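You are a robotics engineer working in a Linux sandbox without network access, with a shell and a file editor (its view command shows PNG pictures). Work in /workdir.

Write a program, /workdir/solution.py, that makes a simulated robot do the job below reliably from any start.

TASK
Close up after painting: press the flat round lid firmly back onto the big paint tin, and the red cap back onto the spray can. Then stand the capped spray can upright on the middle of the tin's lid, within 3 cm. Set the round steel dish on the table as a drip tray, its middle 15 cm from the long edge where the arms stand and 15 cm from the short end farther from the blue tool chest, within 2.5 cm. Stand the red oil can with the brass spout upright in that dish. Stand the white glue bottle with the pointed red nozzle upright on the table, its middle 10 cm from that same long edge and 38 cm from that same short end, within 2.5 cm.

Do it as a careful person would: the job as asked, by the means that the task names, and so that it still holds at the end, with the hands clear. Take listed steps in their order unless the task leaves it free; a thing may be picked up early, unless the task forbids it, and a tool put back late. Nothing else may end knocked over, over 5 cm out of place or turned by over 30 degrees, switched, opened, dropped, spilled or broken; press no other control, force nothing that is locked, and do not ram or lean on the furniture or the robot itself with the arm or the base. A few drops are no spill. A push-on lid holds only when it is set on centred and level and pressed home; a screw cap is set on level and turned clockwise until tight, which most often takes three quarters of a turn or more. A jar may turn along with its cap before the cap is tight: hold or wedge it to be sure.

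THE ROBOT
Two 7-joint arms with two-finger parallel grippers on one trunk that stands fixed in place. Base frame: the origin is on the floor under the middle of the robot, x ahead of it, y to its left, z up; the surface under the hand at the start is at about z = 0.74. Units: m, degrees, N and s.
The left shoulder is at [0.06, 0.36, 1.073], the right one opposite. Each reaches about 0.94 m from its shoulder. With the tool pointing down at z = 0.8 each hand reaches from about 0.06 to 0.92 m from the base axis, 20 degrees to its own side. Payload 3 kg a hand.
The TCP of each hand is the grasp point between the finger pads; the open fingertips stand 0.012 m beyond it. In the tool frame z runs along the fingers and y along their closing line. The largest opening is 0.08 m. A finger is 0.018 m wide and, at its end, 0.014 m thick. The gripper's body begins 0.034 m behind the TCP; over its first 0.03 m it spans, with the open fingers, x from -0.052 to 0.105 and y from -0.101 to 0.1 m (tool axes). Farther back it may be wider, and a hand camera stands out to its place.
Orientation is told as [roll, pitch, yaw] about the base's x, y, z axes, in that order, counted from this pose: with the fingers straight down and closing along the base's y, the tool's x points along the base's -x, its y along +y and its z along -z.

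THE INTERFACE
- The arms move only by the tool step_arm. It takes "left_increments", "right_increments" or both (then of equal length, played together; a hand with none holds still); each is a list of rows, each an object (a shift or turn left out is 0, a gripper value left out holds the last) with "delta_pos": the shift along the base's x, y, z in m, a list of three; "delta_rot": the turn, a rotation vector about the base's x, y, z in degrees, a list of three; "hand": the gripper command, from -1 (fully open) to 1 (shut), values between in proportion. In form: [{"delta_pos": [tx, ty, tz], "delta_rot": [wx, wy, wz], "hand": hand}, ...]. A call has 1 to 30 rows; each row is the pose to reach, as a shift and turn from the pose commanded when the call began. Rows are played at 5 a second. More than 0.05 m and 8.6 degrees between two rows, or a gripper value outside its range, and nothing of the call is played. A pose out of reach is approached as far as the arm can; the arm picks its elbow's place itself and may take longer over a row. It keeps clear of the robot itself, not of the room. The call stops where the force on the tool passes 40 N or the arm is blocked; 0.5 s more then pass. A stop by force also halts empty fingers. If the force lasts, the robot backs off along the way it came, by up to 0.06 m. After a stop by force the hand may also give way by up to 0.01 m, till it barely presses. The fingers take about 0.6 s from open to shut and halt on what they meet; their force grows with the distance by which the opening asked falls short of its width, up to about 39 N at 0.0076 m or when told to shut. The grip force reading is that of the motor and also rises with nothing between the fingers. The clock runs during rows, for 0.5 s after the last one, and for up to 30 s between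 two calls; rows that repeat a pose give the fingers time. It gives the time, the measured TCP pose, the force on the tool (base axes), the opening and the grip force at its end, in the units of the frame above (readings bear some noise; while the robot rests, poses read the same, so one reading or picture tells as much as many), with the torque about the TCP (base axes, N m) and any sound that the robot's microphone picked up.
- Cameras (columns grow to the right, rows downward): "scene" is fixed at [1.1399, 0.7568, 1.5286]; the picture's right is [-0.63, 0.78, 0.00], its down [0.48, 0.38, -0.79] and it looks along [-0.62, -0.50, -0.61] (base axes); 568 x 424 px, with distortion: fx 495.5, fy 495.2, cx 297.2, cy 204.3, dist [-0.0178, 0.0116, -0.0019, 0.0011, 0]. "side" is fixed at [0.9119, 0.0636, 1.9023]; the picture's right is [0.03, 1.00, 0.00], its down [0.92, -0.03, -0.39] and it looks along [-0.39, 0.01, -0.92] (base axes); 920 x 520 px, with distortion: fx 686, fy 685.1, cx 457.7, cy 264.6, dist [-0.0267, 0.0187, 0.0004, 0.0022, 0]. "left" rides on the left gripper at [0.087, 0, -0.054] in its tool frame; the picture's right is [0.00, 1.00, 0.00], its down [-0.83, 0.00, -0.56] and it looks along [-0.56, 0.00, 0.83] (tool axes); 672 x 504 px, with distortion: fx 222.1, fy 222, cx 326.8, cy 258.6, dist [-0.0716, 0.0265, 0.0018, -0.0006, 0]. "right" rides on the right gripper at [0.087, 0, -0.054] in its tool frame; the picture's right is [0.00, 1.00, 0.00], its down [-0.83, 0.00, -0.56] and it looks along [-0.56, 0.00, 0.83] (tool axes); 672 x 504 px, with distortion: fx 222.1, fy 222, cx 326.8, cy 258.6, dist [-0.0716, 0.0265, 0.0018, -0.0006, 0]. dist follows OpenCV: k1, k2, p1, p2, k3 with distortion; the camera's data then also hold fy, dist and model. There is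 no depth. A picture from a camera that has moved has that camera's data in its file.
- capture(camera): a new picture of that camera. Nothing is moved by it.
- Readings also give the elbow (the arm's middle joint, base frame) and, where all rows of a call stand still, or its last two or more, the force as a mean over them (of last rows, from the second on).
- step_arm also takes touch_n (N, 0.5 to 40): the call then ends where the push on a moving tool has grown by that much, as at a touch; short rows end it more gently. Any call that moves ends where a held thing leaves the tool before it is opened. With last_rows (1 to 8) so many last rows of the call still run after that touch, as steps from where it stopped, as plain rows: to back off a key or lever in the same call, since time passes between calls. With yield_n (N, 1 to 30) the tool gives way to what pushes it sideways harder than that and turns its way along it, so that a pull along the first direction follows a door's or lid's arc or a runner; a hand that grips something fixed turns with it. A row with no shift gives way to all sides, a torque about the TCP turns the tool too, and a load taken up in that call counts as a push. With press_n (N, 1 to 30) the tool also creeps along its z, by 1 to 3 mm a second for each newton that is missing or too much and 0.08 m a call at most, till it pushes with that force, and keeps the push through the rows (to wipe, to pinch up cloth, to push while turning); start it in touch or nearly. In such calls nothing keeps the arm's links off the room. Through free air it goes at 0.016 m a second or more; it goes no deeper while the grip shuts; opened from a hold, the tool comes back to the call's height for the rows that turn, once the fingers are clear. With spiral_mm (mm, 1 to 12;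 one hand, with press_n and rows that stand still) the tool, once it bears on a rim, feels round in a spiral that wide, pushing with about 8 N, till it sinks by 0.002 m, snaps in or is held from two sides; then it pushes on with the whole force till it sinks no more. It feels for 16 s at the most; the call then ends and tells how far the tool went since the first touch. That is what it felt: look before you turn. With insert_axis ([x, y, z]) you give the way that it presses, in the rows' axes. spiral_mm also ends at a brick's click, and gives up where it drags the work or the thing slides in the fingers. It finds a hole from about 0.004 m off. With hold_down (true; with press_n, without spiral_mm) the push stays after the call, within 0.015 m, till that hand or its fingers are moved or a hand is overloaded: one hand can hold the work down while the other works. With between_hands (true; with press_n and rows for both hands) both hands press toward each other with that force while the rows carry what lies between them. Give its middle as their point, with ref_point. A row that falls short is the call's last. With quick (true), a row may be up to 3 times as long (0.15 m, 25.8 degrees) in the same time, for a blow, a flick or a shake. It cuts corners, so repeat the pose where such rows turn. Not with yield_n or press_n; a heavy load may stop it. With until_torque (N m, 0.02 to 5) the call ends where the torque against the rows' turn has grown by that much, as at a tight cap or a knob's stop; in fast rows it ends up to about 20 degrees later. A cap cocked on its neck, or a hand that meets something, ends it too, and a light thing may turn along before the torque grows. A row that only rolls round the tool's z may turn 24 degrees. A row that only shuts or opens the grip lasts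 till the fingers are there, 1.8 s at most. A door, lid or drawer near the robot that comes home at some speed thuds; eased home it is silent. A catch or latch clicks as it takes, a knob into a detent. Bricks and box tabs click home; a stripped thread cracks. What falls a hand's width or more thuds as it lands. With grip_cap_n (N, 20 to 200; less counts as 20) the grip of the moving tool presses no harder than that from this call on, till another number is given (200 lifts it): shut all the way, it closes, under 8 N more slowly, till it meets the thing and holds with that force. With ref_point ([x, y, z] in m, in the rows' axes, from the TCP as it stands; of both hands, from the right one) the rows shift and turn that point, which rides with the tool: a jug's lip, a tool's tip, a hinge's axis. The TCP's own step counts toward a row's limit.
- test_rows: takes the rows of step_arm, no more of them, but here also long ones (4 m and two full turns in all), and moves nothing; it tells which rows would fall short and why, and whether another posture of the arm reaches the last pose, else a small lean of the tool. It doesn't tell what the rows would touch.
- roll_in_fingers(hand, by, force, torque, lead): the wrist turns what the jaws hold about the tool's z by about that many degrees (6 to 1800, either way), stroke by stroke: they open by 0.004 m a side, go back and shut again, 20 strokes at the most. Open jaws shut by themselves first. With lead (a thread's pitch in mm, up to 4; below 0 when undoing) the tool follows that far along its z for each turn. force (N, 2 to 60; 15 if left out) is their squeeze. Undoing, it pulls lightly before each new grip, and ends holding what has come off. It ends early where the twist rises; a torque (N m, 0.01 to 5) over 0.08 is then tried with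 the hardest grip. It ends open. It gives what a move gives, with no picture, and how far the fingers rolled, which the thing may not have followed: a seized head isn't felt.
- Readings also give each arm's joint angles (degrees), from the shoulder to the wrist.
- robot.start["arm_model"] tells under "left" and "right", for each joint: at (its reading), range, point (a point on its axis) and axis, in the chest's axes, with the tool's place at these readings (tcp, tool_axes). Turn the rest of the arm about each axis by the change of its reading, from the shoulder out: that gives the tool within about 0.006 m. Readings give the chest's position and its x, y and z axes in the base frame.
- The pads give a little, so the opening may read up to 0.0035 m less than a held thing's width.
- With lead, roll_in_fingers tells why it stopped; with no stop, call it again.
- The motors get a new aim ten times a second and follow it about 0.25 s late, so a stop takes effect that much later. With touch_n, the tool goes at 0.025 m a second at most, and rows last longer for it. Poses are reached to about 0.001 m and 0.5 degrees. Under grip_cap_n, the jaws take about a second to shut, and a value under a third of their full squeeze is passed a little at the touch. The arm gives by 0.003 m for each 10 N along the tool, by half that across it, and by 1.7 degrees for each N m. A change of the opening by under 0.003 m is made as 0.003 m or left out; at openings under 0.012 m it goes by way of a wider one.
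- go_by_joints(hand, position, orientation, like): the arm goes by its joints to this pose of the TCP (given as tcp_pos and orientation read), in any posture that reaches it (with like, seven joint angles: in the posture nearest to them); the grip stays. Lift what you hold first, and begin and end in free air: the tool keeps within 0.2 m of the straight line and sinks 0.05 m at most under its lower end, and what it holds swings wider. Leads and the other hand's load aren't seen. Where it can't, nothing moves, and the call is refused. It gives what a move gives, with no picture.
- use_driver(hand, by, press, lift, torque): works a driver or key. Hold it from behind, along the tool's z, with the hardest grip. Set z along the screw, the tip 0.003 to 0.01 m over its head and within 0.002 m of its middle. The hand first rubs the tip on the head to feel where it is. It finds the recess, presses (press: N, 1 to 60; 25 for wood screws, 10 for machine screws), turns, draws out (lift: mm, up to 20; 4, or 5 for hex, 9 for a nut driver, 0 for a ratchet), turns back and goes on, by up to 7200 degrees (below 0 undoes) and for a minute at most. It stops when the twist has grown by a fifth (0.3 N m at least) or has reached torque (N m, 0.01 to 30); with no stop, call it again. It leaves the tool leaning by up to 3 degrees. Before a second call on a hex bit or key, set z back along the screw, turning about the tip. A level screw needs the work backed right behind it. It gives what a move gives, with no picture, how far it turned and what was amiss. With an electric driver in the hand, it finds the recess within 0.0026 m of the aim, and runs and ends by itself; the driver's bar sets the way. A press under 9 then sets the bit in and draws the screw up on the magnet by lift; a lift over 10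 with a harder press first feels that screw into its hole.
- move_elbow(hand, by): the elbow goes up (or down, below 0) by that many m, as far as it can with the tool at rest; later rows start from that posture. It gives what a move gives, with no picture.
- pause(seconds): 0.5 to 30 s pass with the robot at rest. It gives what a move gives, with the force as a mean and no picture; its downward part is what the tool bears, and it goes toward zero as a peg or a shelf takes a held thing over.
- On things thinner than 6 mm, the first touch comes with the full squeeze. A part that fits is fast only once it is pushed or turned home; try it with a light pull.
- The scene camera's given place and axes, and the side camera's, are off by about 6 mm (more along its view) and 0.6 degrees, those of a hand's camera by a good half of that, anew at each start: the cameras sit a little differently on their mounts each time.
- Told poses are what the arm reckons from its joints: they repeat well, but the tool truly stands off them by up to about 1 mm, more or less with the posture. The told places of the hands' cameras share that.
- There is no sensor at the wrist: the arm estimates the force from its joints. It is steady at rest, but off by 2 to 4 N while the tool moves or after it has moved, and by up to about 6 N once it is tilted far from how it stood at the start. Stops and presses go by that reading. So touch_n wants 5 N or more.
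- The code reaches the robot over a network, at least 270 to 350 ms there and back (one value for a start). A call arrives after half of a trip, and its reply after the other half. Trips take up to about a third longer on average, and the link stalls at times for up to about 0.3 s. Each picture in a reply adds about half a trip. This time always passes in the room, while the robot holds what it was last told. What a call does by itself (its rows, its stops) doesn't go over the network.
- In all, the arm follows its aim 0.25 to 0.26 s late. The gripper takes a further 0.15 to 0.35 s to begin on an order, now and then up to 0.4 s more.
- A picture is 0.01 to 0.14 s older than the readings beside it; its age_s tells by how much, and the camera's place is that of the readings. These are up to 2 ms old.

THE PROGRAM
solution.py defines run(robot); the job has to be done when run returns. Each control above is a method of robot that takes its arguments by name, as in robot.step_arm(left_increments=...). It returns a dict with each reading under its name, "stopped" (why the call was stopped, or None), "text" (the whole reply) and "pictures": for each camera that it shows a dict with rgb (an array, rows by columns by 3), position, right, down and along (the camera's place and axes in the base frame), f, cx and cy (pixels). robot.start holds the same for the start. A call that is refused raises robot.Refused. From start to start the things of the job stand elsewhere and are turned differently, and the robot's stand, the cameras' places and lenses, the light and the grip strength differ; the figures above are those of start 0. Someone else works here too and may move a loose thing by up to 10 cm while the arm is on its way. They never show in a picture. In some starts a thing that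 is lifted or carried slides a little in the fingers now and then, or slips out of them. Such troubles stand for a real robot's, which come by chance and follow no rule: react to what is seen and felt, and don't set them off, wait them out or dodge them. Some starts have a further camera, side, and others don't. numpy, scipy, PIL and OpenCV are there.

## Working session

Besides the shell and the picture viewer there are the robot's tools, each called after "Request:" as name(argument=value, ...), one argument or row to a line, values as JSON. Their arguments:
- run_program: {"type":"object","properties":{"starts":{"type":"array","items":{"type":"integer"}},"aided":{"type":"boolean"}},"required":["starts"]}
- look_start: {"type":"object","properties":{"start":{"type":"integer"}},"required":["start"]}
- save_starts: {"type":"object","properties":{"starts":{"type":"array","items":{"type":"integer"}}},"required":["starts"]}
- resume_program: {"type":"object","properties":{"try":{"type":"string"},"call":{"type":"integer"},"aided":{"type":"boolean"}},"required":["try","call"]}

Start 0 reads:
clock: 0.0
left_tcp_pos: [0.6031, 0.3418, 1.1466]
left_orientation: [0.0, 0.0, 0.0]
left_ft_force: [0.0, 0.0, 0.0]
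left_wrist_torque: [0.0, 0.0, 0.0]
left_finger_gap: 0.0799
left_gripper_force: 0.0
left_joint angles: [1.0, -3.3, 0.9, 111.2, 0.0, 72.1, 1.9]
left_elbow: [0.124, 0.3583, 1.393]
right_tcp_pos: [0.4894, -0.1632, 1.0798]
right_orientation: [0.0, 0.0, 0.0]
right_ft_force: [0.0, 0.0, 0.0]
right_wrist_torque: [0.0, 0.0, 0.0]
right_finger_gap: 0.0799
right_gripper_force: 0.0
right_joint angles: [16.3, -13.3, 8.0, 131.9, 2.1, 61.2, 23.0]
right_elbow: [0.0629, -0.347, 1.3989]
chest position: [-0.0001, -0.0, 1.073]
chest axes: [[1.0, -0.0002, 0.0], [0.0002, 1.0, 0.0], [0.0, 0.0, 1.0]]
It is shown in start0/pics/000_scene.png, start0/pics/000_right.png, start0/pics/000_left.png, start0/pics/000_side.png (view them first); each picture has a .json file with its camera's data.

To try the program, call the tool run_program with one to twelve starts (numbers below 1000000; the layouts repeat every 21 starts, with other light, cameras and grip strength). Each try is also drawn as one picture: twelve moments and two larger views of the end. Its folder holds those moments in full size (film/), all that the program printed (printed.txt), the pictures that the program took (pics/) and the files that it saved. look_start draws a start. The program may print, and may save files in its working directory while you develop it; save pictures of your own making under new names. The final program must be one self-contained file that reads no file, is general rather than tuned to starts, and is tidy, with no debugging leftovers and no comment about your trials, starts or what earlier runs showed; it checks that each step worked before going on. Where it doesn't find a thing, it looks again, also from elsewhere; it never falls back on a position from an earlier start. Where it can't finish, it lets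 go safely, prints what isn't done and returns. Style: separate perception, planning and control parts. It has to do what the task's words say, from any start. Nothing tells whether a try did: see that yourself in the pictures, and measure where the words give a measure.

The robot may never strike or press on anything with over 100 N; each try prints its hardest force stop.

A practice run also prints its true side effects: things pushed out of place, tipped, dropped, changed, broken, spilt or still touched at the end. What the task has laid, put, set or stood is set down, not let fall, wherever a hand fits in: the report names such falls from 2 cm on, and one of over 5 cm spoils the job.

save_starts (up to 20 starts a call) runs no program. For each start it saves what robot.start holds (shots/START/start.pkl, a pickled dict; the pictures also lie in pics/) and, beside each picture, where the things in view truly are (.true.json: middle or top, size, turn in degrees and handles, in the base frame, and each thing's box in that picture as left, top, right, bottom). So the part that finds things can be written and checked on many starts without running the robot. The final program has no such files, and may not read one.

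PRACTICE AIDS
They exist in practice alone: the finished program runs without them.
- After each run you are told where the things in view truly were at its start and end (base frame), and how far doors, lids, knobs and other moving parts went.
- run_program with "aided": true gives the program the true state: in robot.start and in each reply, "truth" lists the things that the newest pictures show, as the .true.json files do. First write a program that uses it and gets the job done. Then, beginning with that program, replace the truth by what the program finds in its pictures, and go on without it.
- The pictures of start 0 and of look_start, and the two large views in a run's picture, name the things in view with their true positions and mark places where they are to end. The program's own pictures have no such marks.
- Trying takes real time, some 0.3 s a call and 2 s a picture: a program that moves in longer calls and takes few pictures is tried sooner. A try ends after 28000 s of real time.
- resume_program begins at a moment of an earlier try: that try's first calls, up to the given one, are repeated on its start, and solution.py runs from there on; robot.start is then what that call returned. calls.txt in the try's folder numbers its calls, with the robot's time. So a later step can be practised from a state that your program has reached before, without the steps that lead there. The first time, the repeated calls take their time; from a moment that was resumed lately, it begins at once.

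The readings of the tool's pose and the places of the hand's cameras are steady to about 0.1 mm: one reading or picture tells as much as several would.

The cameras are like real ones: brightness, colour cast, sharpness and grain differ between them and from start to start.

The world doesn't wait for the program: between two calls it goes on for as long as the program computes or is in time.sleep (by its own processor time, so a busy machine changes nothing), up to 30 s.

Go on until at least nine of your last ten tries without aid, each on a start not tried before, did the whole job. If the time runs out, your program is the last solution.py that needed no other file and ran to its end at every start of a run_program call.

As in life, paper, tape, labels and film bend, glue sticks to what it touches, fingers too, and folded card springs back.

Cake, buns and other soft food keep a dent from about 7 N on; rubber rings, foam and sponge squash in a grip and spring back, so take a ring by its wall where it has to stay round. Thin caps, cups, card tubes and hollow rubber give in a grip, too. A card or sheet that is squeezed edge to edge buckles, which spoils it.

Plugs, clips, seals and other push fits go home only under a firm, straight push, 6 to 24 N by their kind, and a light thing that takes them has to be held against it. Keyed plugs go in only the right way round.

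```bash
cd /workdir && ls -laR . | head -50 && cat start0/pics/*.json; nproc; free -g; python3 -c "import cv2, numpy, scipy; print(cv2.__version__, numpy.__version__, scipy.__version__)"
```

```text
.:
total 16
drwxr-xr-x  4 agent agent 4096 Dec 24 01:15 .
drwxr-xr-x 22 root  root  4096 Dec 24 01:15 ..
drwxr-xr-x  2 agent agent 4096 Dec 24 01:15 pics
drwxr-xr-x  3 agent agent 4096 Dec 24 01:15 start0

./pics:
total 8
drwxr-xr-x 2 agent agent 4096 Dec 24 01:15 .
drwxr-xr-x 4 agent agent 4096 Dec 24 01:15 ..

./start0:
total 12
drwxr-xr-x 3 agent agent 4096 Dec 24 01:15 .
drwxr-xr-x 4 agent agent 4096 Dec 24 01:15 ..
drwxr-xr-x 2 agent agent 4096 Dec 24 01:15 pics

./start0/pics:
total 1904
drwxr-xr-x 2 agent agent   4096 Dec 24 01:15 .
drwxr-xr-x 3 agent agent   4096 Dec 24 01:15 ..
-rw-r--r-- 1 agent agent    275 Jan  1  1970 000_left.json
-rw-r--r-- 1 agent agent 423934 Jan  1  1970 000_left.png
-rw-r--r-- 1 agent agent    276 Jan  1  1970 000_right.json
-rw-r--r-- 1 agent agent 408422 Jan  1  1970 000_right.png
-rw-r--r-- 1 agent agent    275 Jan  1  1970 000_scene.json
-rw-r--r-- 1 agent agent 417752 Jan  1  1970 000_scene.png
-rw-r--r-- 1 agent agent    274 Jan  1  1970 000_side.json
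-rw-r--r-- 1 agent agent 671195 Jan  1  1970 000_side.png
{"position": [0.5169, 0.3429, 1.2001], "right": [-0.0003, 1.0, 0.0013], "down": [0.8262, -0.0005, 0.5634], "along": [0.5634, 0.0013, -0.8262], "f": 222.1, "cx": 326.8, "cy": 258.6, "fy": 222.0, "dist": [-0.0716, 0.0265, 0.0018, -0.0006, 0], "model": "radial", "age_s": 0.031}{"position": [0.4031, -0.1639, 1.1328], "right": [-0.0002, 1.0, 0.0011], "down": [0.8267, -0.0004, 0.5626], "along": [0.5626, 0.0009, -0.8267], "f": 222.1, "cx": 326.8, "cy": 258.6, "fy": 222.0, "dist": [-0.0716, 0.0265, 0.0018, -0.0006, 0], "model": "radial", "age_s": 0.054}{"position": [1.1399, 0.7568, 1.5286], "right": [-0.627, 0.779, 0.0], "down": [0.4751, 0.3824, -0.7925], "along": [-0.6174, -0.4969, -0.6099], "f": 495.5, "cx": 297.2, "cy": 204.3, "fy": 495.2, "dist": [-0.0178, 0.0116, -0.0019, 0.0011, 0], "model": "radial", "age_s": 0.047}{"position": [0.9119, 0.0636, 1.9023], "right": [0.0297, 0.9996, 0.0], "down": [0.921, -0.0274, -0.3887], "along": [-0.3885, 0.0115, -0.9214], "f": 686.0, "cx": 457.7, "cy": 264.6, "fy": 685.1, "dist": [-0.0267, 0.0187, 0.0004, 0.0022, 0], "model": "radial", "age_s": 0.037}2
               total        used        free      shared  buff/cache   available
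Mem:               3           0           3           0           0           3
Swap:              0           0           0
4.12.0 2.3.5 1.16.1
```

View /workdir/start0/pics/000_scene.png

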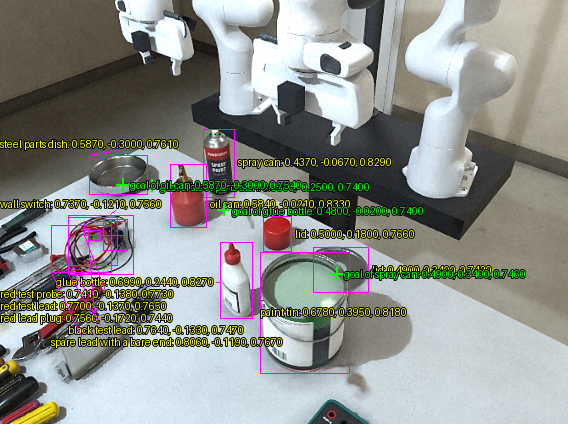

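View /workdir/start0/pics/000_side.png

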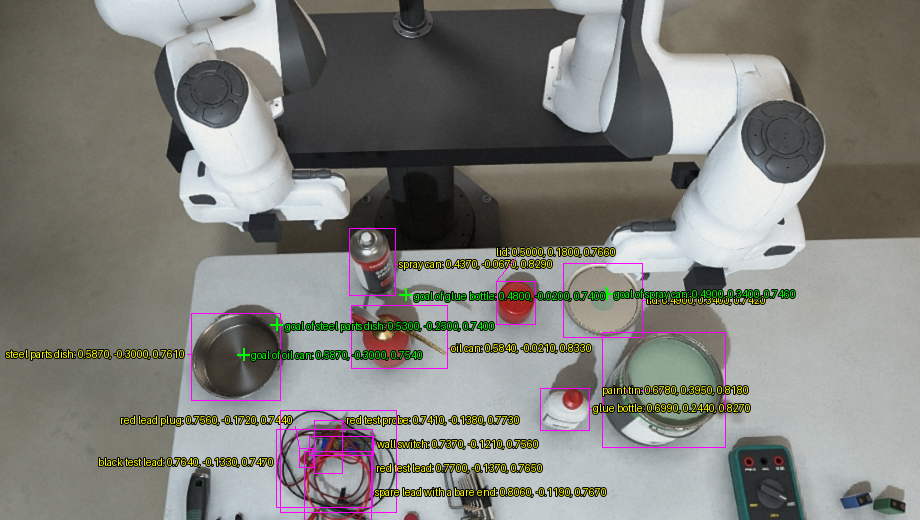

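View /workdir/start0/pics/000_left.png

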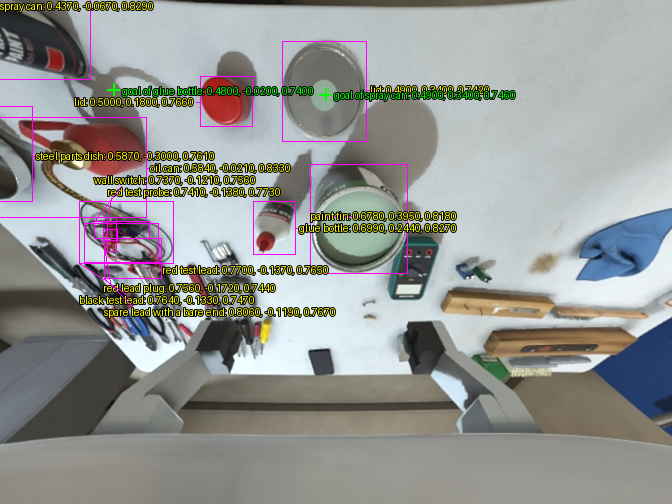

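View /workdir/start0/pics/000_right.png

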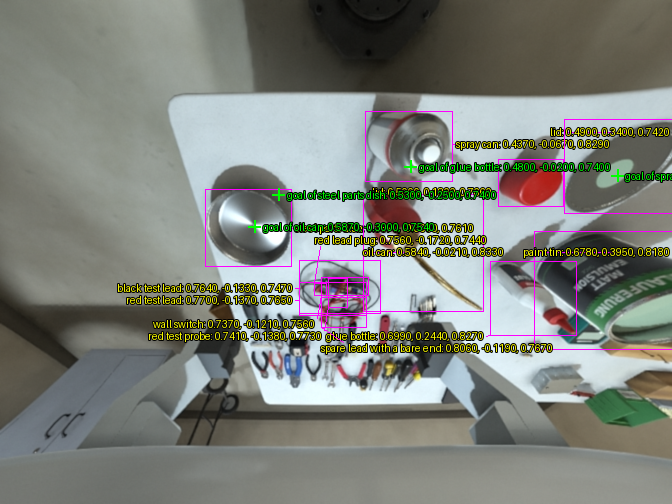

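Request:
save_starts(
  starts=[0,1,2,3,4,5,6,7,8,9,10,11,12,13,14,15,16,17,18,19],
)

```text
shots/0: start.pkl, pics/000_scene.true.json, pics/000_right.true.json, pics/000_left.true.json, pics/000_side.true.json
shots/1: start.pkl, pics/000_scene.true.json, pics/000_right.true.json, pics/000_left.true.json, pics/000_side.true.json
shots/2: start.pkl, pics/000_scene.true.json, pics/000_right.true.json, pics/000_left.true.json, pics/000_side.true.json
shots/3: start.pkl, pics/000_scene.true.json, pics/000_right.true.json, pics/000_left.true.json, pics/000_side.true.json
shots/4: start.pkl, pics/000_scene.true.json, pics/000_right.true.json, pics/000_left.true.json, pics/000_side.true.json
shots/5: start.pkl, pics/000_scene.true.json, pics/000_right.true.json, pics/000_left.true.json, pics/000_side.true.json
shots/6: start.pkl, pics/000_scene.true.json, pics/000_right.true.json, pics/000_left.true.json, pics/000_side.true.json
shots/7: start.pkl, pics/000_scene.true.json, pics/000_right.true.json, pics/000_left.true.json, pics/000_side.true.json
shots/8: start.pkl, pics/000_scene.true.json, pics/000_right.true.json, pics/000_left.true.json, pics/000_side.true.json
shots/9: start.pkl, pics/000_scene.true.json, pics/000_right.true.json, pics/000_left.true.json, pics/000_side.true.json
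shots/10: start.pkl, pics/000_scene.true.json, pics/000_right.true.json, pics/000_left.true.json, pics/000_side.true.json
shots/11: start.pkl, pics/000_scene.true.json, pics/000_right.true.json, pics/000_left.true.json, pics/000_side.true.json
shots/12: start.pkl, pics/000_scene.true.json, pics/000_right.true.json, pics/000_left.true.json, pics/000_side.true.json
shots/13: start.pkl, pics/000_scene.true.json, pics/000_right.true.json, pics/000_left.true.json, pics/000_side.true.json
shots/14: start.pkl, pics/000_scene.true.json, pics/000_right.true.json, pics/000_left.true.json, pics/000_side.true.json
shots/15: start.pkl, pics/000_scene.true.json, pics/000_right.true.json, pics/000_left.true.json, pics/000_side.true.json
shots/16: start.pkl, pics/000_scene.true.json, pics/000_right.true.json, pics/000_left.true.json, pics/000_side.true.json
shots/17: start.pkl, pics/000_scene.true.json, pics/000_right.true.json, pics/000_left.true.json, pics/000_side.true.json
shots/18: start.pkl, pics/000_scene.true.json, pics/000_right.true.json, pics/000_left.true.json, pics/000_side.true.json
shots/19: start.pkl, pics/000_scene.true.json, pics/000_right.true.json, pics/000_left.true.json, pics/000_side.true.json
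```

```bash
cd /workdir && ls -R shots/0; cat shots/0/pics/000_scene.true.json; echo; cat shots/0/pics/000_left.true.json; python3 -c "
import pickle
d=pickle.load(open('shots/0/start.pkl','rb'))
for k,v in d.items():
    if k!='pictures': print(k, ':', v)
for k,v in d['pictures'].items():
    print(k,{a:(b if a!='rgb' else b.shape) for a,b in v.items()})
"
```

```text
shots/0:
pics
start.pkl

shots/0/pics:
000_left.json
000_left.png
000_left.true.json
000_right.json
000_right.png
000_right.true.json
000_scene.json
000_scene.png
000_scene.true.json
000_side.json
000_side.png
000_side.true.json
{"time_s": 0.0, "things": [{"name": "paint tin", "centre": [0.678, 0.395, 0.818], "size": [0.148, 0.148, 0.157], "yaw": -28.0, "tilt": 0, "foot_top_z": [0.74, 0.897], "box": [260, 252, 349, 373]}, {"name": "spray can", "centre": [0.437, -0.067, 0.829], "size": [0.066, 0.066, 0.179], "yaw": 138.0, "tilt": 0, "foot_top_z": [0.74, 0.919], "box": [203, 129, 234, 197]}, {"name": "lid", "centre": [0.49, 0.34, 0.742], "size": [0.147, 0.147, 0.004], "yaw": -90.0, "tilt": 0, "foot_top_z": [0.74, 0.743], "box": [313, 247, 368, 292]}, {"name": "steel parts dish", "centre": [0.587, -0.3, 0.761], "size": [0.15, 0.146, 0.042], "yaw": -78.0, "tilt": 0, "foot_top_z": [0.74, 0.782], "box": [89, 155, 147, 194]}, {"name": "table front strip", "top": [0.51, 0.17, 0.74], "size": [1.1, 0.23], "yaw": -90.0}, {"name": "oil can", "centre": [0.584, -0.021, 0.833], "size": [0.186, 0.078, 0.186], "yaw": -123.0, "tilt": 0, "foot_top_z": [0.74, 0.926], "handles": [[0.534, -0.097, 0.8]], "box": [170, 164, 206, 227]}, {"name": "parts dish", "top": [0.587, -0.3, 0.754], "size": [0.094, 0.094], "yaw": -78.0}, {"name": "glue bottle", "centre": [0.699, 0.244, 0.827], "size": [0.066, 0.042, 0.175], "yaw": -103.0, "tilt":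 0, "foot_top_z": [0.74, 0.915], "box": [220, 242, 252, 318]}, {"name": "red test probe", "centre": [0.741, -0.138, 0.773], "size": [0.09, 0.014, 0.013], "yaw": 155.0, "tilt": 1, "foot_top_z": [0.766, 0.78], "box": [84, 221, 125, 235]}, {"name": "wall switch", "centre": [0.737, -0.121, 0.756], "size": [0.104, 0.024, 0.032], "yaw": -98.0, "tilt": 1, "foot_top_z": [0.74, 0.772], "box": [103, 219, 127, 250]}, {"name": "lid", "centre": [0.5, 0.18, 0.766], "size": [0.066, 0.066, 0.051], "yaw": -90.0, "tilt": 0, "foot_top_z": [0.74, 0.791], "box": [263, 216, 291, 251]}, {"name": "red test lead", "centre": [0.77, -0.137, 0.765], "corners": [[0.829, -0.105, 0.751], [0.76, -0.076, 0.765], [0.724, -0.196, 0.763], [0.786, -0.222, 0.743]], "top_z": 0.782, "box": [68, 217, 117, 265]}, {"name": "red lead plug", "centre": [0.756, -0.172, 0.744], "size": [0.026, 0.01, 0.029], "yaw": 146.0, "tilt": 88, "foot_top_z": [0.738, 0.751], "box": [88, 230, 100, 240]}, {"name": "black test lead", "centre": [0.764, -0.133, 0.747], "corners": [[0.837, -0.078, 0.742], [0.76, -0.037, 0.742], [0.681, -0.188, 0.742], [0.785, -0.215, 0.742]], "top_z": 0.774, "box": [68, 215, 133, 274]}, {"name": "spare lead with a bare end", "centre": [0.806, -0.119, 0.767], "corners": [[0.87, -0.158, 0.753], [0.85, -0.088, 0.753], [0.763, -0.086, 0.775], [0.774, -0.163, 0.784]], "top_z": 0.784, "box": [51, 225, 111, 272]}]}
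{"time_s": 0.0, "things": [{"name": "paint tin", "centre": [0.678, 0.395, 0.818], "size": [0.148, 0.148, 0.157], "yaw": -28.0, "tilt": 0, "foot_top_z": [0.74, 0.897], "box": [310, 164, 407, 273]}, {"name": "spray can", "centre": [0.437, -0.067, 0.829], "size": [0.066, 0.066, 0.179], "yaw": 138.0, "tilt": 0, "foot_top_z": [0.74, 0.919], "box": [-115, -67, 90, 79]}, {"name": "lid", "centre": [0.49, 0.34, 0.742], "size": [0.147, 0.147, 0.004], "yaw": -90.0, "tilt": 0, "foot_top_z": [0.74, 0.743], "box": [282, 41, 366, 141]}, {"name": "steel parts dish", "centre": [0.587, -0.3, 0.761], "size": [0.15, 0.146, 0.042], "yaw": -78.0, "tilt": 0, "foot_top_z": [0.74, 0.782], "box": [-62, 106, 32, 201]}, {"name": "table front strip", "top": [0.51, 0.17, 0.74], "size": [1.1, 0.23], "yaw": -90.0}, {"name": "oil can", "centre": [0.584, -0.021, 0.833], "size": [0.186, 0.078, 0.186], "yaw": -123.0, "tilt": 0, "foot_top_z": [0.74, 0.926], "handles": [[0.534, -0.097, 0.8]], "box": [-8, 117, 146, 217]}, {"name": "parts dish", "top": [0.587, -0.3, 0.754], "size": [0.094, 0.094], "yaw": -78.0}, {"name": "glue bottle", "centre": [0.699, 0.244, 0.827], "size": [0.066, 0.042, 0.175], "yaw": -103.0, "tilt": 0, "foot_top_z": [0.74, 0.915], "box": [253, 201, 295, 254]}, {"name": "red test probe", "centre": [0.741, -0.138, 0.773], "size": [0.09, 0.014, 0.013], "yaw": 155.0, "tilt": 1, "foot_top_z": [0.766, 0.78], "box": [107, 217, 116, 251]}, {"name": "wall switch", "centre": [0.737, -0.121, 0.756], "size": [0.104, 0.024, 0.032], "yaw": -98.0, "tilt": 1, "foot_top_z": [0.74, 0.772], "box": [94, 221, 149, 238]}, {"name": "lid", "centre": [0.5, 0.18, 0.766], "size": [0.066, 0.066, 0.051], "yaw": -90.0, "tilt": 0, "foot_top_z": [0.74, 0.791], "box": [200, 76, 252, 126]}, {"name": "red test lead", "centre":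 [0.77, -0.137, 0.765], "corners": [[0.829, -0.105, 0.751], [0.76, -0.076, 0.765], [0.724, -0.196, 0.763], [0.786, -0.222, 0.743]], "top_z": 0.782, "box": [84, 223, 158, 262]}, {"name": "red lead plug", "centre": [0.756, -0.172, 0.744], "size": [0.026, 0.01, 0.029], "yaw": 146.0, "tilt": 88, "foot_top_z": [0.738, 0.751], "box": [103, 229, 117, 240]}, {"name": "black test lead", "centre": [0.764, -0.133, 0.747], "corners": [[0.837, -0.078, 0.742], [0.76, -0.037, 0.742], [0.681, -0.188, 0.742], [0.785, -0.215, 0.742]], "top_z": 0.774, "box": [79, 201, 173, 263]}, {"name": "spare lead with a bare end", "centre": [0.806, -0.119, 0.767], "corners": [[0.87, -0.158, 0.753], [0.85, -0.088, 0.753], [0.763, -0.086, 0.775], [0.774, -0.163, 0.784]], "top_z": 0.784, "box": [104, 238, 161, 278]}]}stopped : None
text : clock: 0.0
left_tcp_pos: [0.6031, 0.3418, 1.1466]
left_orientation: [0.0, 0.0, 0.0]
left_ft_force: [0.0, 0.0, 0.0]
left_wrist_torque: [0.0, 0.0, 0.0]
left_finger_gap: 0.0799
left_gripper_force: 0.0
left_joint angles: [1.0, -3.3, 0.9, 111.2, 0.0, 72.1, 1.9]
left_elbow: [0.124, 0.3583, 1.393]
right_tcp_pos: [0.4894, -0.1632, 1.0798]
right_orientation: [0.0, 0.0, 0.0]
right_ft_force: [0.0, 0.0, 0.0]
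right_wrist_torque: [0.0, 0.0, 0.0]
right_finger_gap: 0.0799
right_gripper_force: 0.0
right_joint angles: [16.3, -13.3, 8.0, 131.9, 2.1, 61.2, 23.0]
right_elbow: [0.0629, -0.347, 1.3989]
chest position: [-0.0001, -0.0, 1.073]
chest axes: [[1.0, -0.0002, 0.0], [0.0002, 1.0, 0.0], [0.0, 0.0, 1.0]]
clock : 0.0
left_tcp_pos : [0.6031, 0.3418, 1.1466]
left_orientation : [0.0, 0.0, 0.0]
left_ft_force : [0.0, 0.0, 0.0]
left_wrist_torque : [0.0, 0.0, 0.0]
left_finger_gap : 0.0799
left_gripper_force : 0.0
left_joint angles : [1.0, -3.3, 0.9, 111.2, 0.0, 72.1, 1.9]
left_elbow : [0.124, 0.3583, 1.393]
right_tcp_pos : [0.4894, -0.1632, 1.0798]
right_orientation : [0.0, 0.0, 0.0]
right_ft_force : [0.0, 0.0, 0.0]
right_wrist_torque : [0.0, 0.0, 0.0]
right_finger_gap : 0.0799
right_gripper_force : 0.0
right_joint angles : [16.3, -13.3, 8.0, 131.9, 2.1, 61.2, 23.0]
right_elbow : [0.0629, -0.347, 1.3989]
chest position : [-0.0001, -0.0, 1.073]
chest axes : [[1.0, -0.0002, 0.0], [0.0002, 1.0, 0.0], [0.0, 0.0, 1.0]]
arm_model : {'left': {'at': [1.01, -3.25, 0.88, 111.16, 0.04, 72.09, 1.87], 'range': [[-164.0, 164.0], [-99.0, 99.0], [-164.0, 164.0], [6.0, 174.0], [-164.0, 164.0], [-33.0, 179.0], [-209.0, 119.0]], 'point': [[0.06, 0.36, 0.0], [0.06, 0.36, 0.0], [0.0421, 0.3603, 0.3155], [0.1244, 0.3576, 0.3202], [0.515, 0.3448, 0.2806], [0.515, 0.3448, 0.2806], [0.6029, 0.3419, 0.1736]], 'axis': [[0.0, 0.0, -1.0], [0.0176, 0.9998, 0.0], [0.0567, -0.001, -0.9984], [0.0329, 0.9995, 0.0009], [-0.9511, 0.031, 0.3074], [0.0326, 0.9995, 0.0001], [-0.0001, -0.0001, 1.0]], 'slides': [False, False, False, False, False, False, False], 'tcp': [0.6029, 0.342, 0.0736], 'tool_axes': [[-1.0, 0.0001, -0.0001], [0.0001, 1.0, 0.0001], [0.0001, 0.0001, -1.0]]}, 'right': {'at': [16.26, -13.28, 7.96, 131.94, 2.08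, 61.25, 23.0], 'range': [[-164.0, 164.0], [-99.0, 99.0], [-164.0, 164.0], [6.0, 174.0], [-164.0, 164.0], [-33.0, 179.0], [-209.0, 119.0]], 'point': [[0.06, -0.36, 0.0], [0.06, -0.36, 0.0], [-0.0097, -0.3803, 0.3076], [0.0635, -0.3471, 0.3263], [0.4087, -0.1973, 0.2138], [0.4087, -0.1973, 0.2138], [0.4896, -0.1629, 0.1068]], 'axis': [[0.0, 0.0, 1.0], [-0.28, 0.96, 0.0], [-0.2205, -0.0643, 0.9733], [-0.4066, 0.9131, -0.0318], [0.8069, 0.3425, -0.4813], [-0.3908, 0.9205, 0.0], [-0.0003, -0.0002, -1.0]], 'slides': [False, False, False, False, False, False, False], 'tcp': [0.4896, -0.1629, 0.0068], 'tool_axes': [[-1.0, -0.0001, 0.0003], [-0.0001, 1.0, -0.0002], [-0.0003, -0.0002, -1.0]]}}
scene {'position': array([1.1399, 0.7568, 1.5286]), 'right': array([-0.627,  0.779,  0.   ]), 'down': array([ 0.4751,  0.3824, -0.7925]), 'along': array([-0.6174, -0.4969, -0.6099]), 'f': 495.5, 'cx': 297.2, 'cy': 204.3, 'fy': 495.2, 'dist': array([-0.0178,  0.0116, -0.0019,  0.0011,  0.    ]), 'model': 'radial', 'age_s': 0.047, 'rgb': (424, 568, 3)}
right {'position': array([ 0.4031, -0.1639,  1.1328]), 'right': array([-2.0e-04,  1.0e+00,  1.1e-03]), 'down': array([ 8.267e-01, -4.000e-04,  5.626e-01]), 'along': array([ 0.5626,  0.0009, -0.8267]), 'f': 222.1, 'cx': 326.8, 'cy': 258.6, 'fy': 222.0, 'dist': array([-0.0716,  0.0265,  0.0018, -0.0006,  0.    ]), 'model': 'radial', 'age_s': 0.054, 'rgb': (504, 672, 3)}
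left {'position': array([0.5169, 0.3429, 1.2001]), 'right': array([-3.0e-04,  1.0e+00,  1.3e-03]), 'down': array([ 8.262e-01, -5.000e-04,  5.634e-01]), 'along': array([ 0.5634,  0.0013, -0.8262]), 'f': 222.1, 'cx': 326.8, 'cy': 258.6, 'fy': 222.0, 'dist': array([-0.0716,  0.0265,  0.0018, -0.0006,  0.    ]), 'model': 'radial', 'age_s': 0.031, 'rgb': (504, 672, 3)}
side {'position': array([0.9119, 0.0636, 1.9023]), 'right': array([0.0297, 0.9996, 0.    ]), 'down': array([ 0.921 , -0.0274, -0.3887]), 'along': array([-0.3885,  0.0115, -0.9214]), 'f': 686.0, 'cx': 457.7, 'cy': 264.6, 'fy': 685.1, 'dist': array([-0.0267,  0.0187,  0.0004,  0.0022,  0.    ]), 'model': 'radial', 'age_s': 0.037, 'rgb': (520, 920, 3)}
```

Request:
save_starts(
  starts=[20,21,22,23,24,25,26,27,28,29,30,31,32,33,34,35,36,37,38,39],
)

```text
shots/20: start.pkl, pics/000_scene.true.json, pics/000_right.true.json, pics/000_left.true.json, pics/000_side.true.json
shots/21: start.pkl, pics/000_scene.true.json, pics/000_right.true.json, pics/000_left.true.json, pics/000_side.true.json
shots/22: start.pkl, pics/000_scene.true.json, pics/000_right.true.json, pics/000_left.true.json, pics/000_side.true.json
shots/23: start.pkl, pics/000_scene.true.json, pics/000_right.true.json, pics/000_left.true.json, pics/000_side.true.json
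shots/24: start.pkl, pics/000_scene.true.json, pics/000_right.true.json, pics/000_left.true.json, pics/000_side.true.json
shots/25: start.pkl, pics/000_scene.true.json, pics/000_right.true.json, pics/000_left.true.json, pics/000_side.true.json
shots/26: start.pkl, pics/000_scene.true.json, pics/000_right.true.json, pics/000_left.true.json, pics/000_side.true.json
shots/27: start.pkl, pics/000_scene.true.json, pics/000_right.true.json, pics/000_left.true.json, pics/000_side.true.json
shots/28: start.pkl, pics/000_scene.true.json, pics/000_right.true.json, pics/000_left.true.json, pics/000_side.true.json
shots/29: start.pkl, pics/000_scene.true.json, pics/000_right.true.json, pics/000_left.true.json, pics/000_side.true.json
shots/30: start.pkl, pics/000_scene.true.json, pics/000_right.true.json, pics/000_left.true.json, pics/000_side.true.json
shots/31: start.pkl, pics/000_scene.true.json, pics/000_right.true.json, pics/000_left.true.json, pics/000_side.true.json
shots/32: start.pkl, pics/000_scene.true.json, pics/000_right.true.json, pics/000_left.true.json, pics/000_side.true.json
shots/33: start.pkl, pics/000_scene.true.json, pics/000_right.true.json, pics/000_left.true.json, pics/000_side.true.json
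shots/34: start.pkl, pics/000_scene.true.json, pics/000_right.true.json, pics/000_left.true.json, pics/000_side.true.json
shots/35: start.pkl, pics/000_scene.true.json, pics/000_right.true.json, pics/000_left.true.json, pics/000_side.true.json
shots/36: start.pkl, pics/000_scene.true.json, pics/000_right.true.json, pics/000_left.true.json, pics/000_side.true.json
shots/37: start.pkl, pics/000_scene.true.json, pics/000_right.true.json, pics/000_left.true.json, pics/000_side.true.json
shots/38: start.pkl, pics/000_scene.true.json, pics/000_right.true.json, pics/000_left.true.json, pics/000_side.true.json
shots/39: start.pkl, pics/000_scene.true.json, pics/000_right.true.json, pics/000_left.true.json, pics/000_side.true.json
```

```bash
cd /workdir && mkdir -p dev && cat > dev/truth.py <<'EOF'
import json,glob,pickle,os
def load_truth(s):
    T={}
    for f in sorted(glob.glob(f'/workdir/shots/{s}/pics/*.true.json')):
        for t in json.load(open(f))['things']:
            n=t['name']
            if n=='lid': n='lid' if t['size'][0]>0.09 else 'cap'
            T[n]=t
    return T
def load_start(s):
    return pickle.load(open(f'/workdir/shots/{s}/start.pkl','rb'))
EOF
cd dev && python3 -c "
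from truth import *
for n in ['paint tin','lid','spray can','cap','steel parts dish','oil can','glue bottle','table front strip']:
    print(n)
    for s in list(range(24)):
        t=load_truth(s).get(n)
        if t: print('  ',s,t.get('centre',t.get('top')),t['size'],t['yaw'],t.get('tilt'),t.get('foot_top_z'),t.get('handles',''))
        else: print('  ',s,None)
"
```

```text
paint tin
   0 [0.678, 0.395, 0.818] [0.148, 0.148, 0.157] -28.0 0 [0.74, 0.897] 
   1 [0.861, 0.369, 0.818] [0.148, 0.148, 0.157] 1.0 0 [0.74, 0.897] 
   2 [0.775, 0.408, 0.818] [0.148, 0.148, 0.157] 99.0 0 [0.74, 0.897] 
   3 [0.755, 0.416, 0.818] [0.148, 0.148, 0.157] -157.0 0 [0.74, 0.897] 
   4 [0.801, 0.343, 0.818] [0.148, 0.148, 0.157] -16.0 0 [0.74, 0.897] 
   5 [0.807, 0.334, 0.818] [0.148, 0.148, 0.157] -74.0 0 [0.74, 0.897] 
   6 [0.735, 0.397, 0.818] [0.148, 0.148, 0.157] 69.0 0 [0.74, 0.897] 
   7 [0.898, 0.3, 0.818] [0.148, 0.148, 0.157] 152.0 0 [0.74, 0.897] 
   8 [0.811, 0.374, 0.818] [0.148, 0.148, 0.157] -59.0 0 [0.74, 0.897] 
   9 [0.871, 0.317, 0.818] [0.148, 0.148, 0.157] -130.0 0 [0.74, 0.897] 
   10 [0.781, 0.405, 0.818] [0.148, 0.148, 0.157] 110.0 0 [0.74, 0.897] 
   11 [0.682, 0.387, 0.818] [0.148, 0.148, 0.157] 73.0 0 [0.74, 0.897] 
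   12 [0.811, 0.315, 0.818] [0.148, 0.148, 0.157] 37.0 0 [0.74, 0.897] 
   13 [0.699, 0.396, 0.818] [0.148, 0.148, 0.157] -96.0 0 [0.74, 0.897] 
   14 [0.682, 0.358, 0.818] [0.148, 0.148, 0.157] 13.0 0 [0.74, 0.897] 
   15 [0.721, 0.314, 0.818] [0.148, 0.148, 0.157] -20.0 0 [0.74, 0.897] 
   16 [0.6, 0.291, 0.818] [0.148, 0.148, 0.157] 119.0 0 [0.74, 0.897] 
   17 [0.876, 0.362, 0.818] [0.148, 0.148, 0.157] -99.0 0 [0.74, 0.897] 
   18 [0.829, 0.269, 0.818] [0.148, 0.148, 0.157] -164.0 0 [0.74, 0.897] 
   19 [0.897, 0.345, 0.818] [0.148, 0.148, 0.157] 30.0 0 [0.74, 0.897] 
   20 [0.728, 0.386, 0.818] [0.148, 0.148, 0.157] -13.0 0 [0.74, 0.897] 
   21 [0.678, 0.395, 0.818] [0.148, 0.148, 0.157] -28.0 0 [0.74, 0.897] 
   22 [0.861, 0.369, 0.818] [0.148, 0.148, 0.157] 1.0 0 [0.74, 0.897] 
   23 [0.775, 0.408, 0.818] [0.148, 0.148, 0.157] 99.0 0 [0.74, 0.897] 
lid
   0 [0.49, 0.34, 0.742] [0.147, 0.147, 0.004] -90.0 0 [0.74, 0.743] 
   1 [0.54, 0.34, 0.742] [0.147, 0.147, 0.004] -90.0 0 [0.74, 0.743] 
   2 [0.54, 0.39, 0.742] [0.147, 0.147, 0.004] -90.0 0 [0.74, 0.743] 
   3 [0.54, 0.39, 0.742] [0.147, 0.147, 0.004] -90.0 0 [0.74, 0.743] 
   4 [0.54, 0.39, 0.742] [0.147, 0.147, 0.004] -90.0 0 [0.74, 0.743] 
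   5 [0.49, 0.34, 0.742] [0.147, 0.147, 0.004] -90.0 0 [0.74, 0.743] 
   6 [0.49, 0.34, 0.742] [0.147, 0.147, 0.004] -90.0 0 [0.74, 0.743] 
   7 [0.59, 0.34, 0.742] [0.147, 0.147, 0.004] -90.0 0 [0.74, 0.743] 
   8 [0.54, 0.39, 0.742] [0.147, 0.147, 0.004] -90.0 0 [0.74, 0.743] 
   9 [0.54, 0.34, 0.742] [0.147, 0.147, 0.004] -90.0 0 [0.74, 0.743] 
   10 [0.54, 0.39, 0.742] [0.147, 0.147, 0.004] -90.0 0 [0.74, 0.743] 
   11 [0.49, 0.34, 0.742] [0.147, 0.147, 0.004] -90.0 0 [0.74, 0.743] 
   12 [0.54, 0.29, 0.742] [0.147, 0.147, 0.004] -90.0 0 [0.74, 0.743] 
   13 [0.49, 0.34, 0.742] [0.147, 0.147, 0.004] -90.0 0 [0.74, 0.743] 
   14 [0.49, 0.34, 0.742] [0.147, 0.147, 0.004] -90.0 0 [0.74, 0.743] 
   15 [0.39, 0.29, 0.742] [0.147, 0.147, 0.004] -90.0 0 [0.74, 0.743] 
   16 [0.39, 0.29, 0.742] [0.147, 0.147, 0.004] -90.0 0 [0.74, 0.743] 
   17 [0.59, 0.34, 0.742] [0.147, 0.147, 0.004] -90.0 0 [0.74, 0.743] 
   18 [0.49, 0.29, 0.742] [0.147, 0.147, 0.004] -90.0 0 [0.74, 0.743] 
   19 [0.59, 0.34, 0.742] [0.147, 0.147, 0.004] -90.0 0 [0.74, 0.743] 
   20 [0.54, 0.34, 0.742] [0.147, 0.147, 0.004] -90.0 0 [0.74, 0.743] 
   21 [0.49, 0.34, 0.742] [0.147, 0.147, 0.004] -90.0 0 [0.74, 0.743] 
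   22 [0.54, 0.34, 0.742] [0.147, 0.147, 0.004] -90.0 0 [0.74, 0.743] 
   23 [0.54, 0.39, 0.742] [0.147, 0.147, 0.004] -90.0 0 [0.74, 0.743] 
spray can
   0 [0.437, -0.067, 0.829] [0.066, 0.066, 0.179] 138.0 0 [0.74, 0.919] 
   1 [0.489, 0.023, 0.829] [0.066, 0.066, 0.179] 27.0 0 [0.74, 0.919] 
   2 [0.591, 0.098, 0.829] [0.066, 0.066, 0.179] -162.0 0 [0.74, 0.919] 
   3 [0.597, -0.052, 0.829] [0.066, 0.066, 0.179] 42.0 0 [0.74, 0.919] 
   4 [0.489, 0.106, 0.829] [0.066, 0.066, 0.179] -125.0 0 [0.74, 0.919] 
   5 [0.43, -0.092, 0.829] [0.066, 0.066, 0.179] 71.0 0 [0.74, 0.919] 
   6 [0.459, 0.072, 0.829] [0.066, 0.066, 0.179] -123.0 0 [0.74, 0.919] 
   7 [0.63, -0.138, 0.829] [0.066, 0.066, 0.179] -55.0 0 [0.74, 0.919] 
   8 [0.564, 0.124, 0.829] [0.066, 0.066, 0.179] 169.0 0 [0.74, 0.919] 
   9 [0.464, -0.045, 0.829] [0.066, 0.066, 0.179] 106.0 0 [0.74, 0.919] 
   10 [0.632, 0.156, 0.829] [0.066, 0.066, 0.179] -96.0 0 [0.74, 0.919] 
   11 [0.53, -0.067, 0.829] [0.066, 0.066, 0.179] -172.0 0 [0.74, 0.919] 
   12 [0.464, -0.115, 0.829] [0.066, 0.066, 0.179] -162.0 0 [0.74, 0.919] 
   13 [0.596, 0.14, 0.829] [0.066, 0.066, 0.179] 63.0 0 [0.74, 0.919] 
   14 [0.433, 0.017, 0.829] [0.066, 0.066, 0.179] -162.0 0 [0.74, 0.919] 
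   15 [0.368, -0.151, 0.829] [0.066, 0.066, 0.179] -84.0 0 [0.74, 0.919] 
   16 [0.36, -0.028, 0.829] [0.066, 0.066, 0.179] -118.0 0 [0.74, 0.919] 
   17 [0.697, 0.149, 0.829] [0.066, 0.066, 0.179] 128.0 0 [0.74, 0.919] 
   18 [0.446, 0.008, 0.829] [0.066, 0.066, 0.179] 48.0 0 [0.74, 0.919] 
   19 [0.555, -0.077, 0.829] [0.066, 0.066, 0.179] -58.0 0 [0.74, 0.919] 
   20 [0.653, 0.181, 0.829] [0.066, 0.066, 0.179] 18.0 0 [0.74, 0.919] 
   21 [0.437, -0.067, 0.829] [0.066, 0.066, 0.179] 138.0 0 [0.74, 0.919] 
   22 [0.489, 0.023, 0.829] [0.066, 0.066, 0.179] 27.0 0 [0.74, 0.919] 
   23 [0.591, 0.098, 0.829] [0.066, 0.066, 0.179] -162.0 0 [0.74, 0.919] 
cap
   0 [0.5, 0.18, 0.766] [0.066, 0.066, 0.051] -90.0 0 [0.74, 0.791] 
   1 [0.55, 0.18, 0.766] [0.066, 0.066, 0.051] -90.0 0 [0.74, 0.791] 
   2 [0.55, 0.23, 0.766] [0.066, 0.066, 0.051] -90.0 0 [0.74, 0.791] 
   3 [0.55, 0.23, 0.766] [0.066, 0.066, 0.051] -90.0 0 [0.74, 0.791] 
   4 None
   5 None
   6 [0.5, 0.18, 0.766] [0.066, 0.066, 0.051] -90.0 0 [0.74, 0.791] 
   7 [0.6, 0.18, 0.766] [0.066, 0.066, 0.051] -90.0 0 [0.74, 0.791] 
   8 [0.55, 0.23, 0.766] [0.066, 0.066, 0.051] -90.0 0 [0.74, 0.791] 
   9 [0.55, 0.18, 0.766] [0.066, 0.066, 0.051] -90.0 0 [0.74, 0.791] 
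   10 None
   11 [0.5, 0.18, 0.766] [0.066, 0.066, 0.051] -90.0 0 [0.74, 0.791] 
   12 [0.55, 0.13, 0.766] [0.066, 0.066, 0.051] -90.0 0 [0.74, 0.791] 
   13 [0.5, 0.18, 0.766] [0.066, 0.066, 0.051] -90.0 0 [0.74, 0.791] 
   14 [0.5, 0.18, 0.766] [0.066, 0.066, 0.051] -90.0 0 [0.74, 0.791] 
   15 [0.4, 0.13, 0.766] [0.066, 0.066, 0.051] -90.0 0 [0.74, 0.791] 
   16 None
   17 [0.6, 0.18, 0.766] [0.066, 0.066, 0.051] -90.0 0 [0.74, 0.791] 
   18 [0.5, 0.13, 0.766] [0.066, 0.066, 0.051] -90.0 0 [0.74, 0.791] 
   19 [0.6, 0.18, 0.766] [0.066, 0.066, 0.051] -90.0 0 [0.74, 0.791] 
   20 [0.55, 0.18, 0.766] [0.066, 0.066, 0.051] -90.0 0 [0.74, 0.791] 
   21 [0.5, 0.18, 0.766] [0.066, 0.066, 0.051] -90.0 0 [0.74, 0.791] 
   22 [0.55, 0.18, 0.766] [0.066, 0.066, 0.051] -90.0 0 [0.74, 0.791] 
   23 [0.55, 0.23, 0.766] [0.066, 0.066, 0.051] -90.0 0 [0.74, 0.791] 
steel parts dish
   0 [0.587, -0.3, 0.761] [0.15, 0.146, 0.042] -78.0 0 [0.74, 0.782] 
   1 [0.641, -0.198, 0.761] [0.15, 0.146, 0.042] 89.0 0 [0.74, 0.782] 
   2 [0.61, -0.262, 0.761] [0.15, 0.146, 0.042] 86.0 0 [0.74, 0.782] 
   3 [0.635, -0.275, 0.761] [0.15, 0.146, 0.042] -165.0 0 [0.74, 0.782] 
   4 [0.516, -0.108, 0.761] [0.15, 0.146, 0.042] 22.0 0 [0.74, 0.782] 
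   5 [0.605, -0.338, 0.761] [0.15, 0.146, 0.042] -110.0 0 [0.74, 0.782] 
   6 [0.568, -0.32, 0.761] [0.15, 0.146, 0.042] -47.0 0 [0.74, 0.782] 
   7 [0.572, -0.331, 0.761] [0.15, 0.146, 0.042] 12.0 0 [0.74, 0.782] 
   8 [0.717, -0.289, 0.761] [0.15, 0.146, 0.042] -175.0 0 [0.74, 0.782] 
   9 [0.638, -0.332, 0.761] [0.15, 0.146, 0.042] -53.0 0 [0.74, 0.782] 
   10 [0.654, -0.252, 0.761] [0.15, 0.146, 0.042] 1.0 0 [0.74, 0.782] 
   11 [0.468, -0.319, 0.761] [0.15, 0.146, 0.042] 61.0 0 [0.74, 0.782] 
   12 [0.51, -0.292, 0.761] [0.15, 0.146, 0.042] 131.0 0 [0.74, 0.782] 
   13 [0.612, -0.306, 0.761] [0.15, 0.146, 0.042] 5.0 0 [0.74, 0.782] 
   14 [0.575, -0.313, 0.761] [0.15, 0.146, 0.042] 90.0 0 [0.74, 0.782] 
   15 [0.527, -0.392, 0.761] [0.15, 0.146, 0.042] -176.0 0 [0.74, 0.782] 
   16 [0.55, -0.36, 0.761] [0.15, 0.146, 0.042] -90.0 0 [0.74, 0.782] 
   17 [0.569, -0.297, 0.761] [0.15, 0.146, 0.042] -161.0 0 [0.74, 0.782] 
   18 [0.57, -0.198, 0.761] [0.15, 0.146, 0.042] -161.0 0 [0.74, 0.782] 
   19 [0.623, -0.331, 0.761] [0.15, 0.146, 0.042] 1.0 0 [0.74, 0.782] 
   20 [0.552, -0.326, 0.761] [0.15, 0.146, 0.042] -131.0 0 [0.74, 0.782] 
   21 [0.587, -0.3, 0.761] [0.15, 0.146, 0.042] -78.0 0 [0.74, 0.782] 
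   22 [0.641, -0.198, 0.761] [0.15, 0.146, 0.042] 89.0 0 [0.74, 0.782] 
   23 [0.61, -0.262, 0.761] [0.15, 0.146, 0.042] 86.0 0 [0.74, 0.782] 
oil can
   0 [0.584, -0.021, 0.833] [0.186, 0.078, 0.186] -123.0 0 [0.74, 0.926] [[0.534, -0.097, 0.8]]
   1 [0.713, 0.039, 0.833] [0.186, 0.078, 0.186] 164.0 0 [0.74, 0.926] [[0.626, 0.065, 0.8]]
   2 [0.513, -0.005, 0.833] [0.186, 0.078, 0.186] -176.0 0 [0.74, 0.926] [[0.422, -0.011, 0.8]]
   3 [0.66, 0.07, 0.833] [0.186, 0.078, 0.186] 0.0 0 [0.74, 0.926] [[0.751, 0.07, 0.8]]
   4 [0.66, 0.07, 0.833] [0.186, 0.078, 0.186] 0.0 0 [0.74, 0.926] [[0.751, 0.07, 0.8]]
   5 [0.595, -0.036, 0.833] [0.186, 0.078, 0.186] -92.0 0 [0.74, 0.926] [[0.592, -0.127, 0.8]]
   6 [0.483, -0.057, 0.833] [0.186, 0.078, 0.186] 165.0 0 [0.74, 0.926] [[0.395, -0.034, 0.8]]
   7 [0.71, 0.02, 0.833] [0.186, 0.078, 0.186] 0.0 0 [0.74, 0.926] [[0.801, 0.02, 0.8]]
   8 [0.535, 0.005, 0.833] [0.186, 0.078, 0.186] -164.0 0 [0.74, 0.926] [[0.447, -0.02, 0.8]]
   9 [0.574, 0.08, 0.833] [0.186, 0.078, 0.186] 8.0 0 [0.74, 0.926] [[0.664, 0.093, 0.8]]
   10 [0.539, -0.015, 0.833] [0.186, 0.078, 0.186] 35.0 0 [0.74, 0.926] [[0.613, 0.037, 0.8]]
   11 [0.652, 0.091, 0.833] [0.186, 0.078, 0.186] -139.0 0 [0.74, 0.926] [[0.584, 0.031, 0.8]]
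   12 [0.604, -0.061, 0.833] [0.186, 0.078, 0.186] -67.0 0 [0.74, 0.926] [[0.639, -0.145, 0.8]]
   13 [0.468, -0.047, 0.833] [0.186, 0.078, 0.186] 39.0 0 [0.74, 0.926] [[0.539, 0.01, 0.8]]
   14 [0.562, -0.008, 0.833] [0.186, 0.078, 0.186] 96.0 0 [0.74, 0.926] [[0.552, 0.082, 0.8]]
   15 [0.498, -0.086, 0.833] [0.186, 0.078, 0.186] 74.0 0 [0.74, 0.926] [[0.523, 0.001, 0.8]]
   16 [0.389, -0.161, 0.833] [0.186, 0.078, 0.186] 173.0 0 [0.74, 0.926] [[0.299, -0.15, 0.8]]
   17 [0.676, -0.041, 0.833] [0.186, 0.078, 0.186] -12.0 0 [0.74, 0.926] [[0.765, -0.059, 0.8]]
   18 [0.629, 0.018, 0.833] [0.186, 0.078, 0.186] -98.0 0 [0.74, 0.926] [[0.617, -0.072, 0.8]]
   19 [0.717, 0.005, 0.833] [0.186, 0.078, 0.186] 99.0 0 [0.74, 0.926] [[0.702, 0.095, 0.8]]
   20 [0.62, -0.036, 0.833] [0.186, 0.078, 0.186] 167.0 0 [0.74, 0.926] [[0.531, -0.016, 0.8]]
   21 [0.584, -0.021, 0.833] [0.186, 0.078, 0.186] -123.0 0 [0.74, 0.926] [[0.534, -0.097, 0.8]]
   22 [0.713, 0.039, 0.833] [0.186, 0.078, 0.186] 164.0 0 [0.74, 0.926] [[0.626, 0.065, 0.8]]
   23 [0.513, -0.005, 0.833] [0.186, 0.078, 0.186] -176.0 0 [0.74, 0.926] [[0.422, -0.011, 0.8]]
glue bottle
   0 [0.699, 0.244, 0.827] [0.066, 0.042, 0.175] -103.0 0 [0.74, 0.915] 
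   1 [0.853, 0.179, 0.827] [0.066, 0.042, 0.175] -119.0 0 [0.74, 0.915] 
   2 [0.788, 0.267, 0.827] [0.066, 0.042, 0.175] 94.0 0 [0.74, 0.915] 
   3 [0.758, 0.193, 0.827] [0.066, 0.042, 0.175] -35.0 0 [0.74, 0.915] 
   4 [0.769, 0.167, 0.827] [0.066, 0.042, 0.175] -134.0 0 [0.74, 0.915] 
   5 [0.689, 0.009, 0.827] [0.066, 0.042, 0.175] 134.0 0 [0.74, 0.915] 
   6 [0.893, 0.276, 0.827] [0.066, 0.042, 0.175] 129.0 0 [0.74, 0.915] 
   7 [0.772, 0.15, 0.827] [0.066, 0.042, 0.175] -8.0 0 [0.74, 0.915] 
   8 [0.763, 0.17, 0.827] [0.066, 0.042, 0.175] -21.0 0 [0.74, 0.915] 
   9 [0.757, 0.143, 0.827] [0.066, 0.042, 0.175] -145.0 0 [0.74, 0.915] 
   10 [0.769, 0.216, 0.827] [0.066, 0.042, 0.175] 78.0 0 [0.74, 0.915] 
   11 [0.829, 0.237, 0.827] [0.066, 0.042, 0.175] 57.0 0 [0.74, 0.915] 
   12 [0.73, 0.073, 0.827] [0.066, 0.042, 0.175] -152.0 0 [0.74, 0.915] 
   13 [0.8, 0.226, 0.827] [0.066, 0.042, 0.175] -66.0 0 [0.74, 0.915] 
   14 [0.718, 0.03, 0.827] [0.066, 0.042, 0.175] 59.0 0 [0.74, 0.915] 
   15 [0.619, 0.138, 0.827] [0.066, 0.042, 0.175] 115.0 0 [0.74, 0.915] 
   16 [0.749, 0.189, 0.827] [0.066, 0.042, 0.175] -106.0 0 [0.74, 0.915] 
   17 [0.814, 0.116, 0.827] [0.066, 0.042, 0.175] 81.0 0 [0.74, 0.915] 
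   18 [0.693, 0.201, 0.827] [0.066, 0.042, 0.175] -103.0 0 [0.74, 0.915] 
   19 [0.826, 0.145, 0.827] [0.066, 0.042, 0.175] -81.0 0 [0.74, 0.915] 
   20 [0.894, 0.266, 0.827] [0.066, 0.042, 0.175] -141.0 0 [0.74, 0.915] 
   21 [0.699, 0.244, 0.827] [0.066, 0.042, 0.175] -103.0 0 [0.74, 0.915] 
   22 [0.853, 0.179, 0.827] [0.066, 0.042, 0.175] -119.0 0 [0.74, 0.915] 
   23 [0.788, 0.267, 0.827] [0.066, 0.042, 0.175] 94.0 0 [0.74, 0.915] 
table front strip
   0 [0.51, 0.17, 0.74] [1.1, 0.23] -90.0 None None 
   1 [0.56, 0.17, 0.74] [1.1, 0.23] -90.0 None None 
   2 [0.56, 0.22, 0.74] [1.1, 0.23] -90.0 None None 
   3 [0.56, 0.22, 0.74] [1.1, 0.23] -90.0 None None 
   4 [0.56, 0.22, 0.74] [1.1, 0.23] -90.0 None None 
   5 [0.51, 0.17, 0.74] [1.1, 0.23] -90.0 None None 
   6 [0.51, 0.17, 0.74] [1.1, 0.23] -90.0 None None 
   7 [0.61, 0.17, 0.74] [1.1, 0.23] -90.0 None None 
   8 [0.56, 0.22, 0.74] [1.1, 0.23] -90.0 None None 
   9 [0.56, 0.17, 0.74] [1.1, 0.23] -90.0 None None 
   10 [0.56, 0.22, 0.74] [1.1, 0.23] -90.0 None None 
   11 [0.51, 0.17, 0.74] [1.1, 0.23] -90.0 None None 
   12 [0.56, 0.12, 0.74] [1.1, 0.23] -90.0 None None 
   13 [0.51, 0.17, 0.74] [1.1, 0.23] -90.0 None None 
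   14 [0.51, 0.17, 0.74] [1.1, 0.23] -90.0 None None 
   15 [0.41, 0.12, 0.74] [1.1, 0.23] -90.0 None None 
   16 [0.41, 0.12, 0.74] [1.1, 0.23] -90.0 None None 
   17 [0.61, 0.17, 0.74] [1.1, 0.23] -90.0 None None 
   18 [0.51, 0.12, 0.74] [1.1, 0.23] -90.0 None None 
   19 [0.61, 0.17, 0.74] [1.1, 0.23] -90.0 None None 
   20 [0.56, 0.17, 0.74] [1.1, 0.23] -90.0 None None 
   21 [0.51, 0.17, 0.74] [1.1, 0.23] -90.0 None None 
   22 [0.56, 0.17, 0.74] [1.1, 0.23] -90.0 None None 
   23 [0.56, 0.22, 0.74] [1.1, 0.23] -90.0 None None 
```

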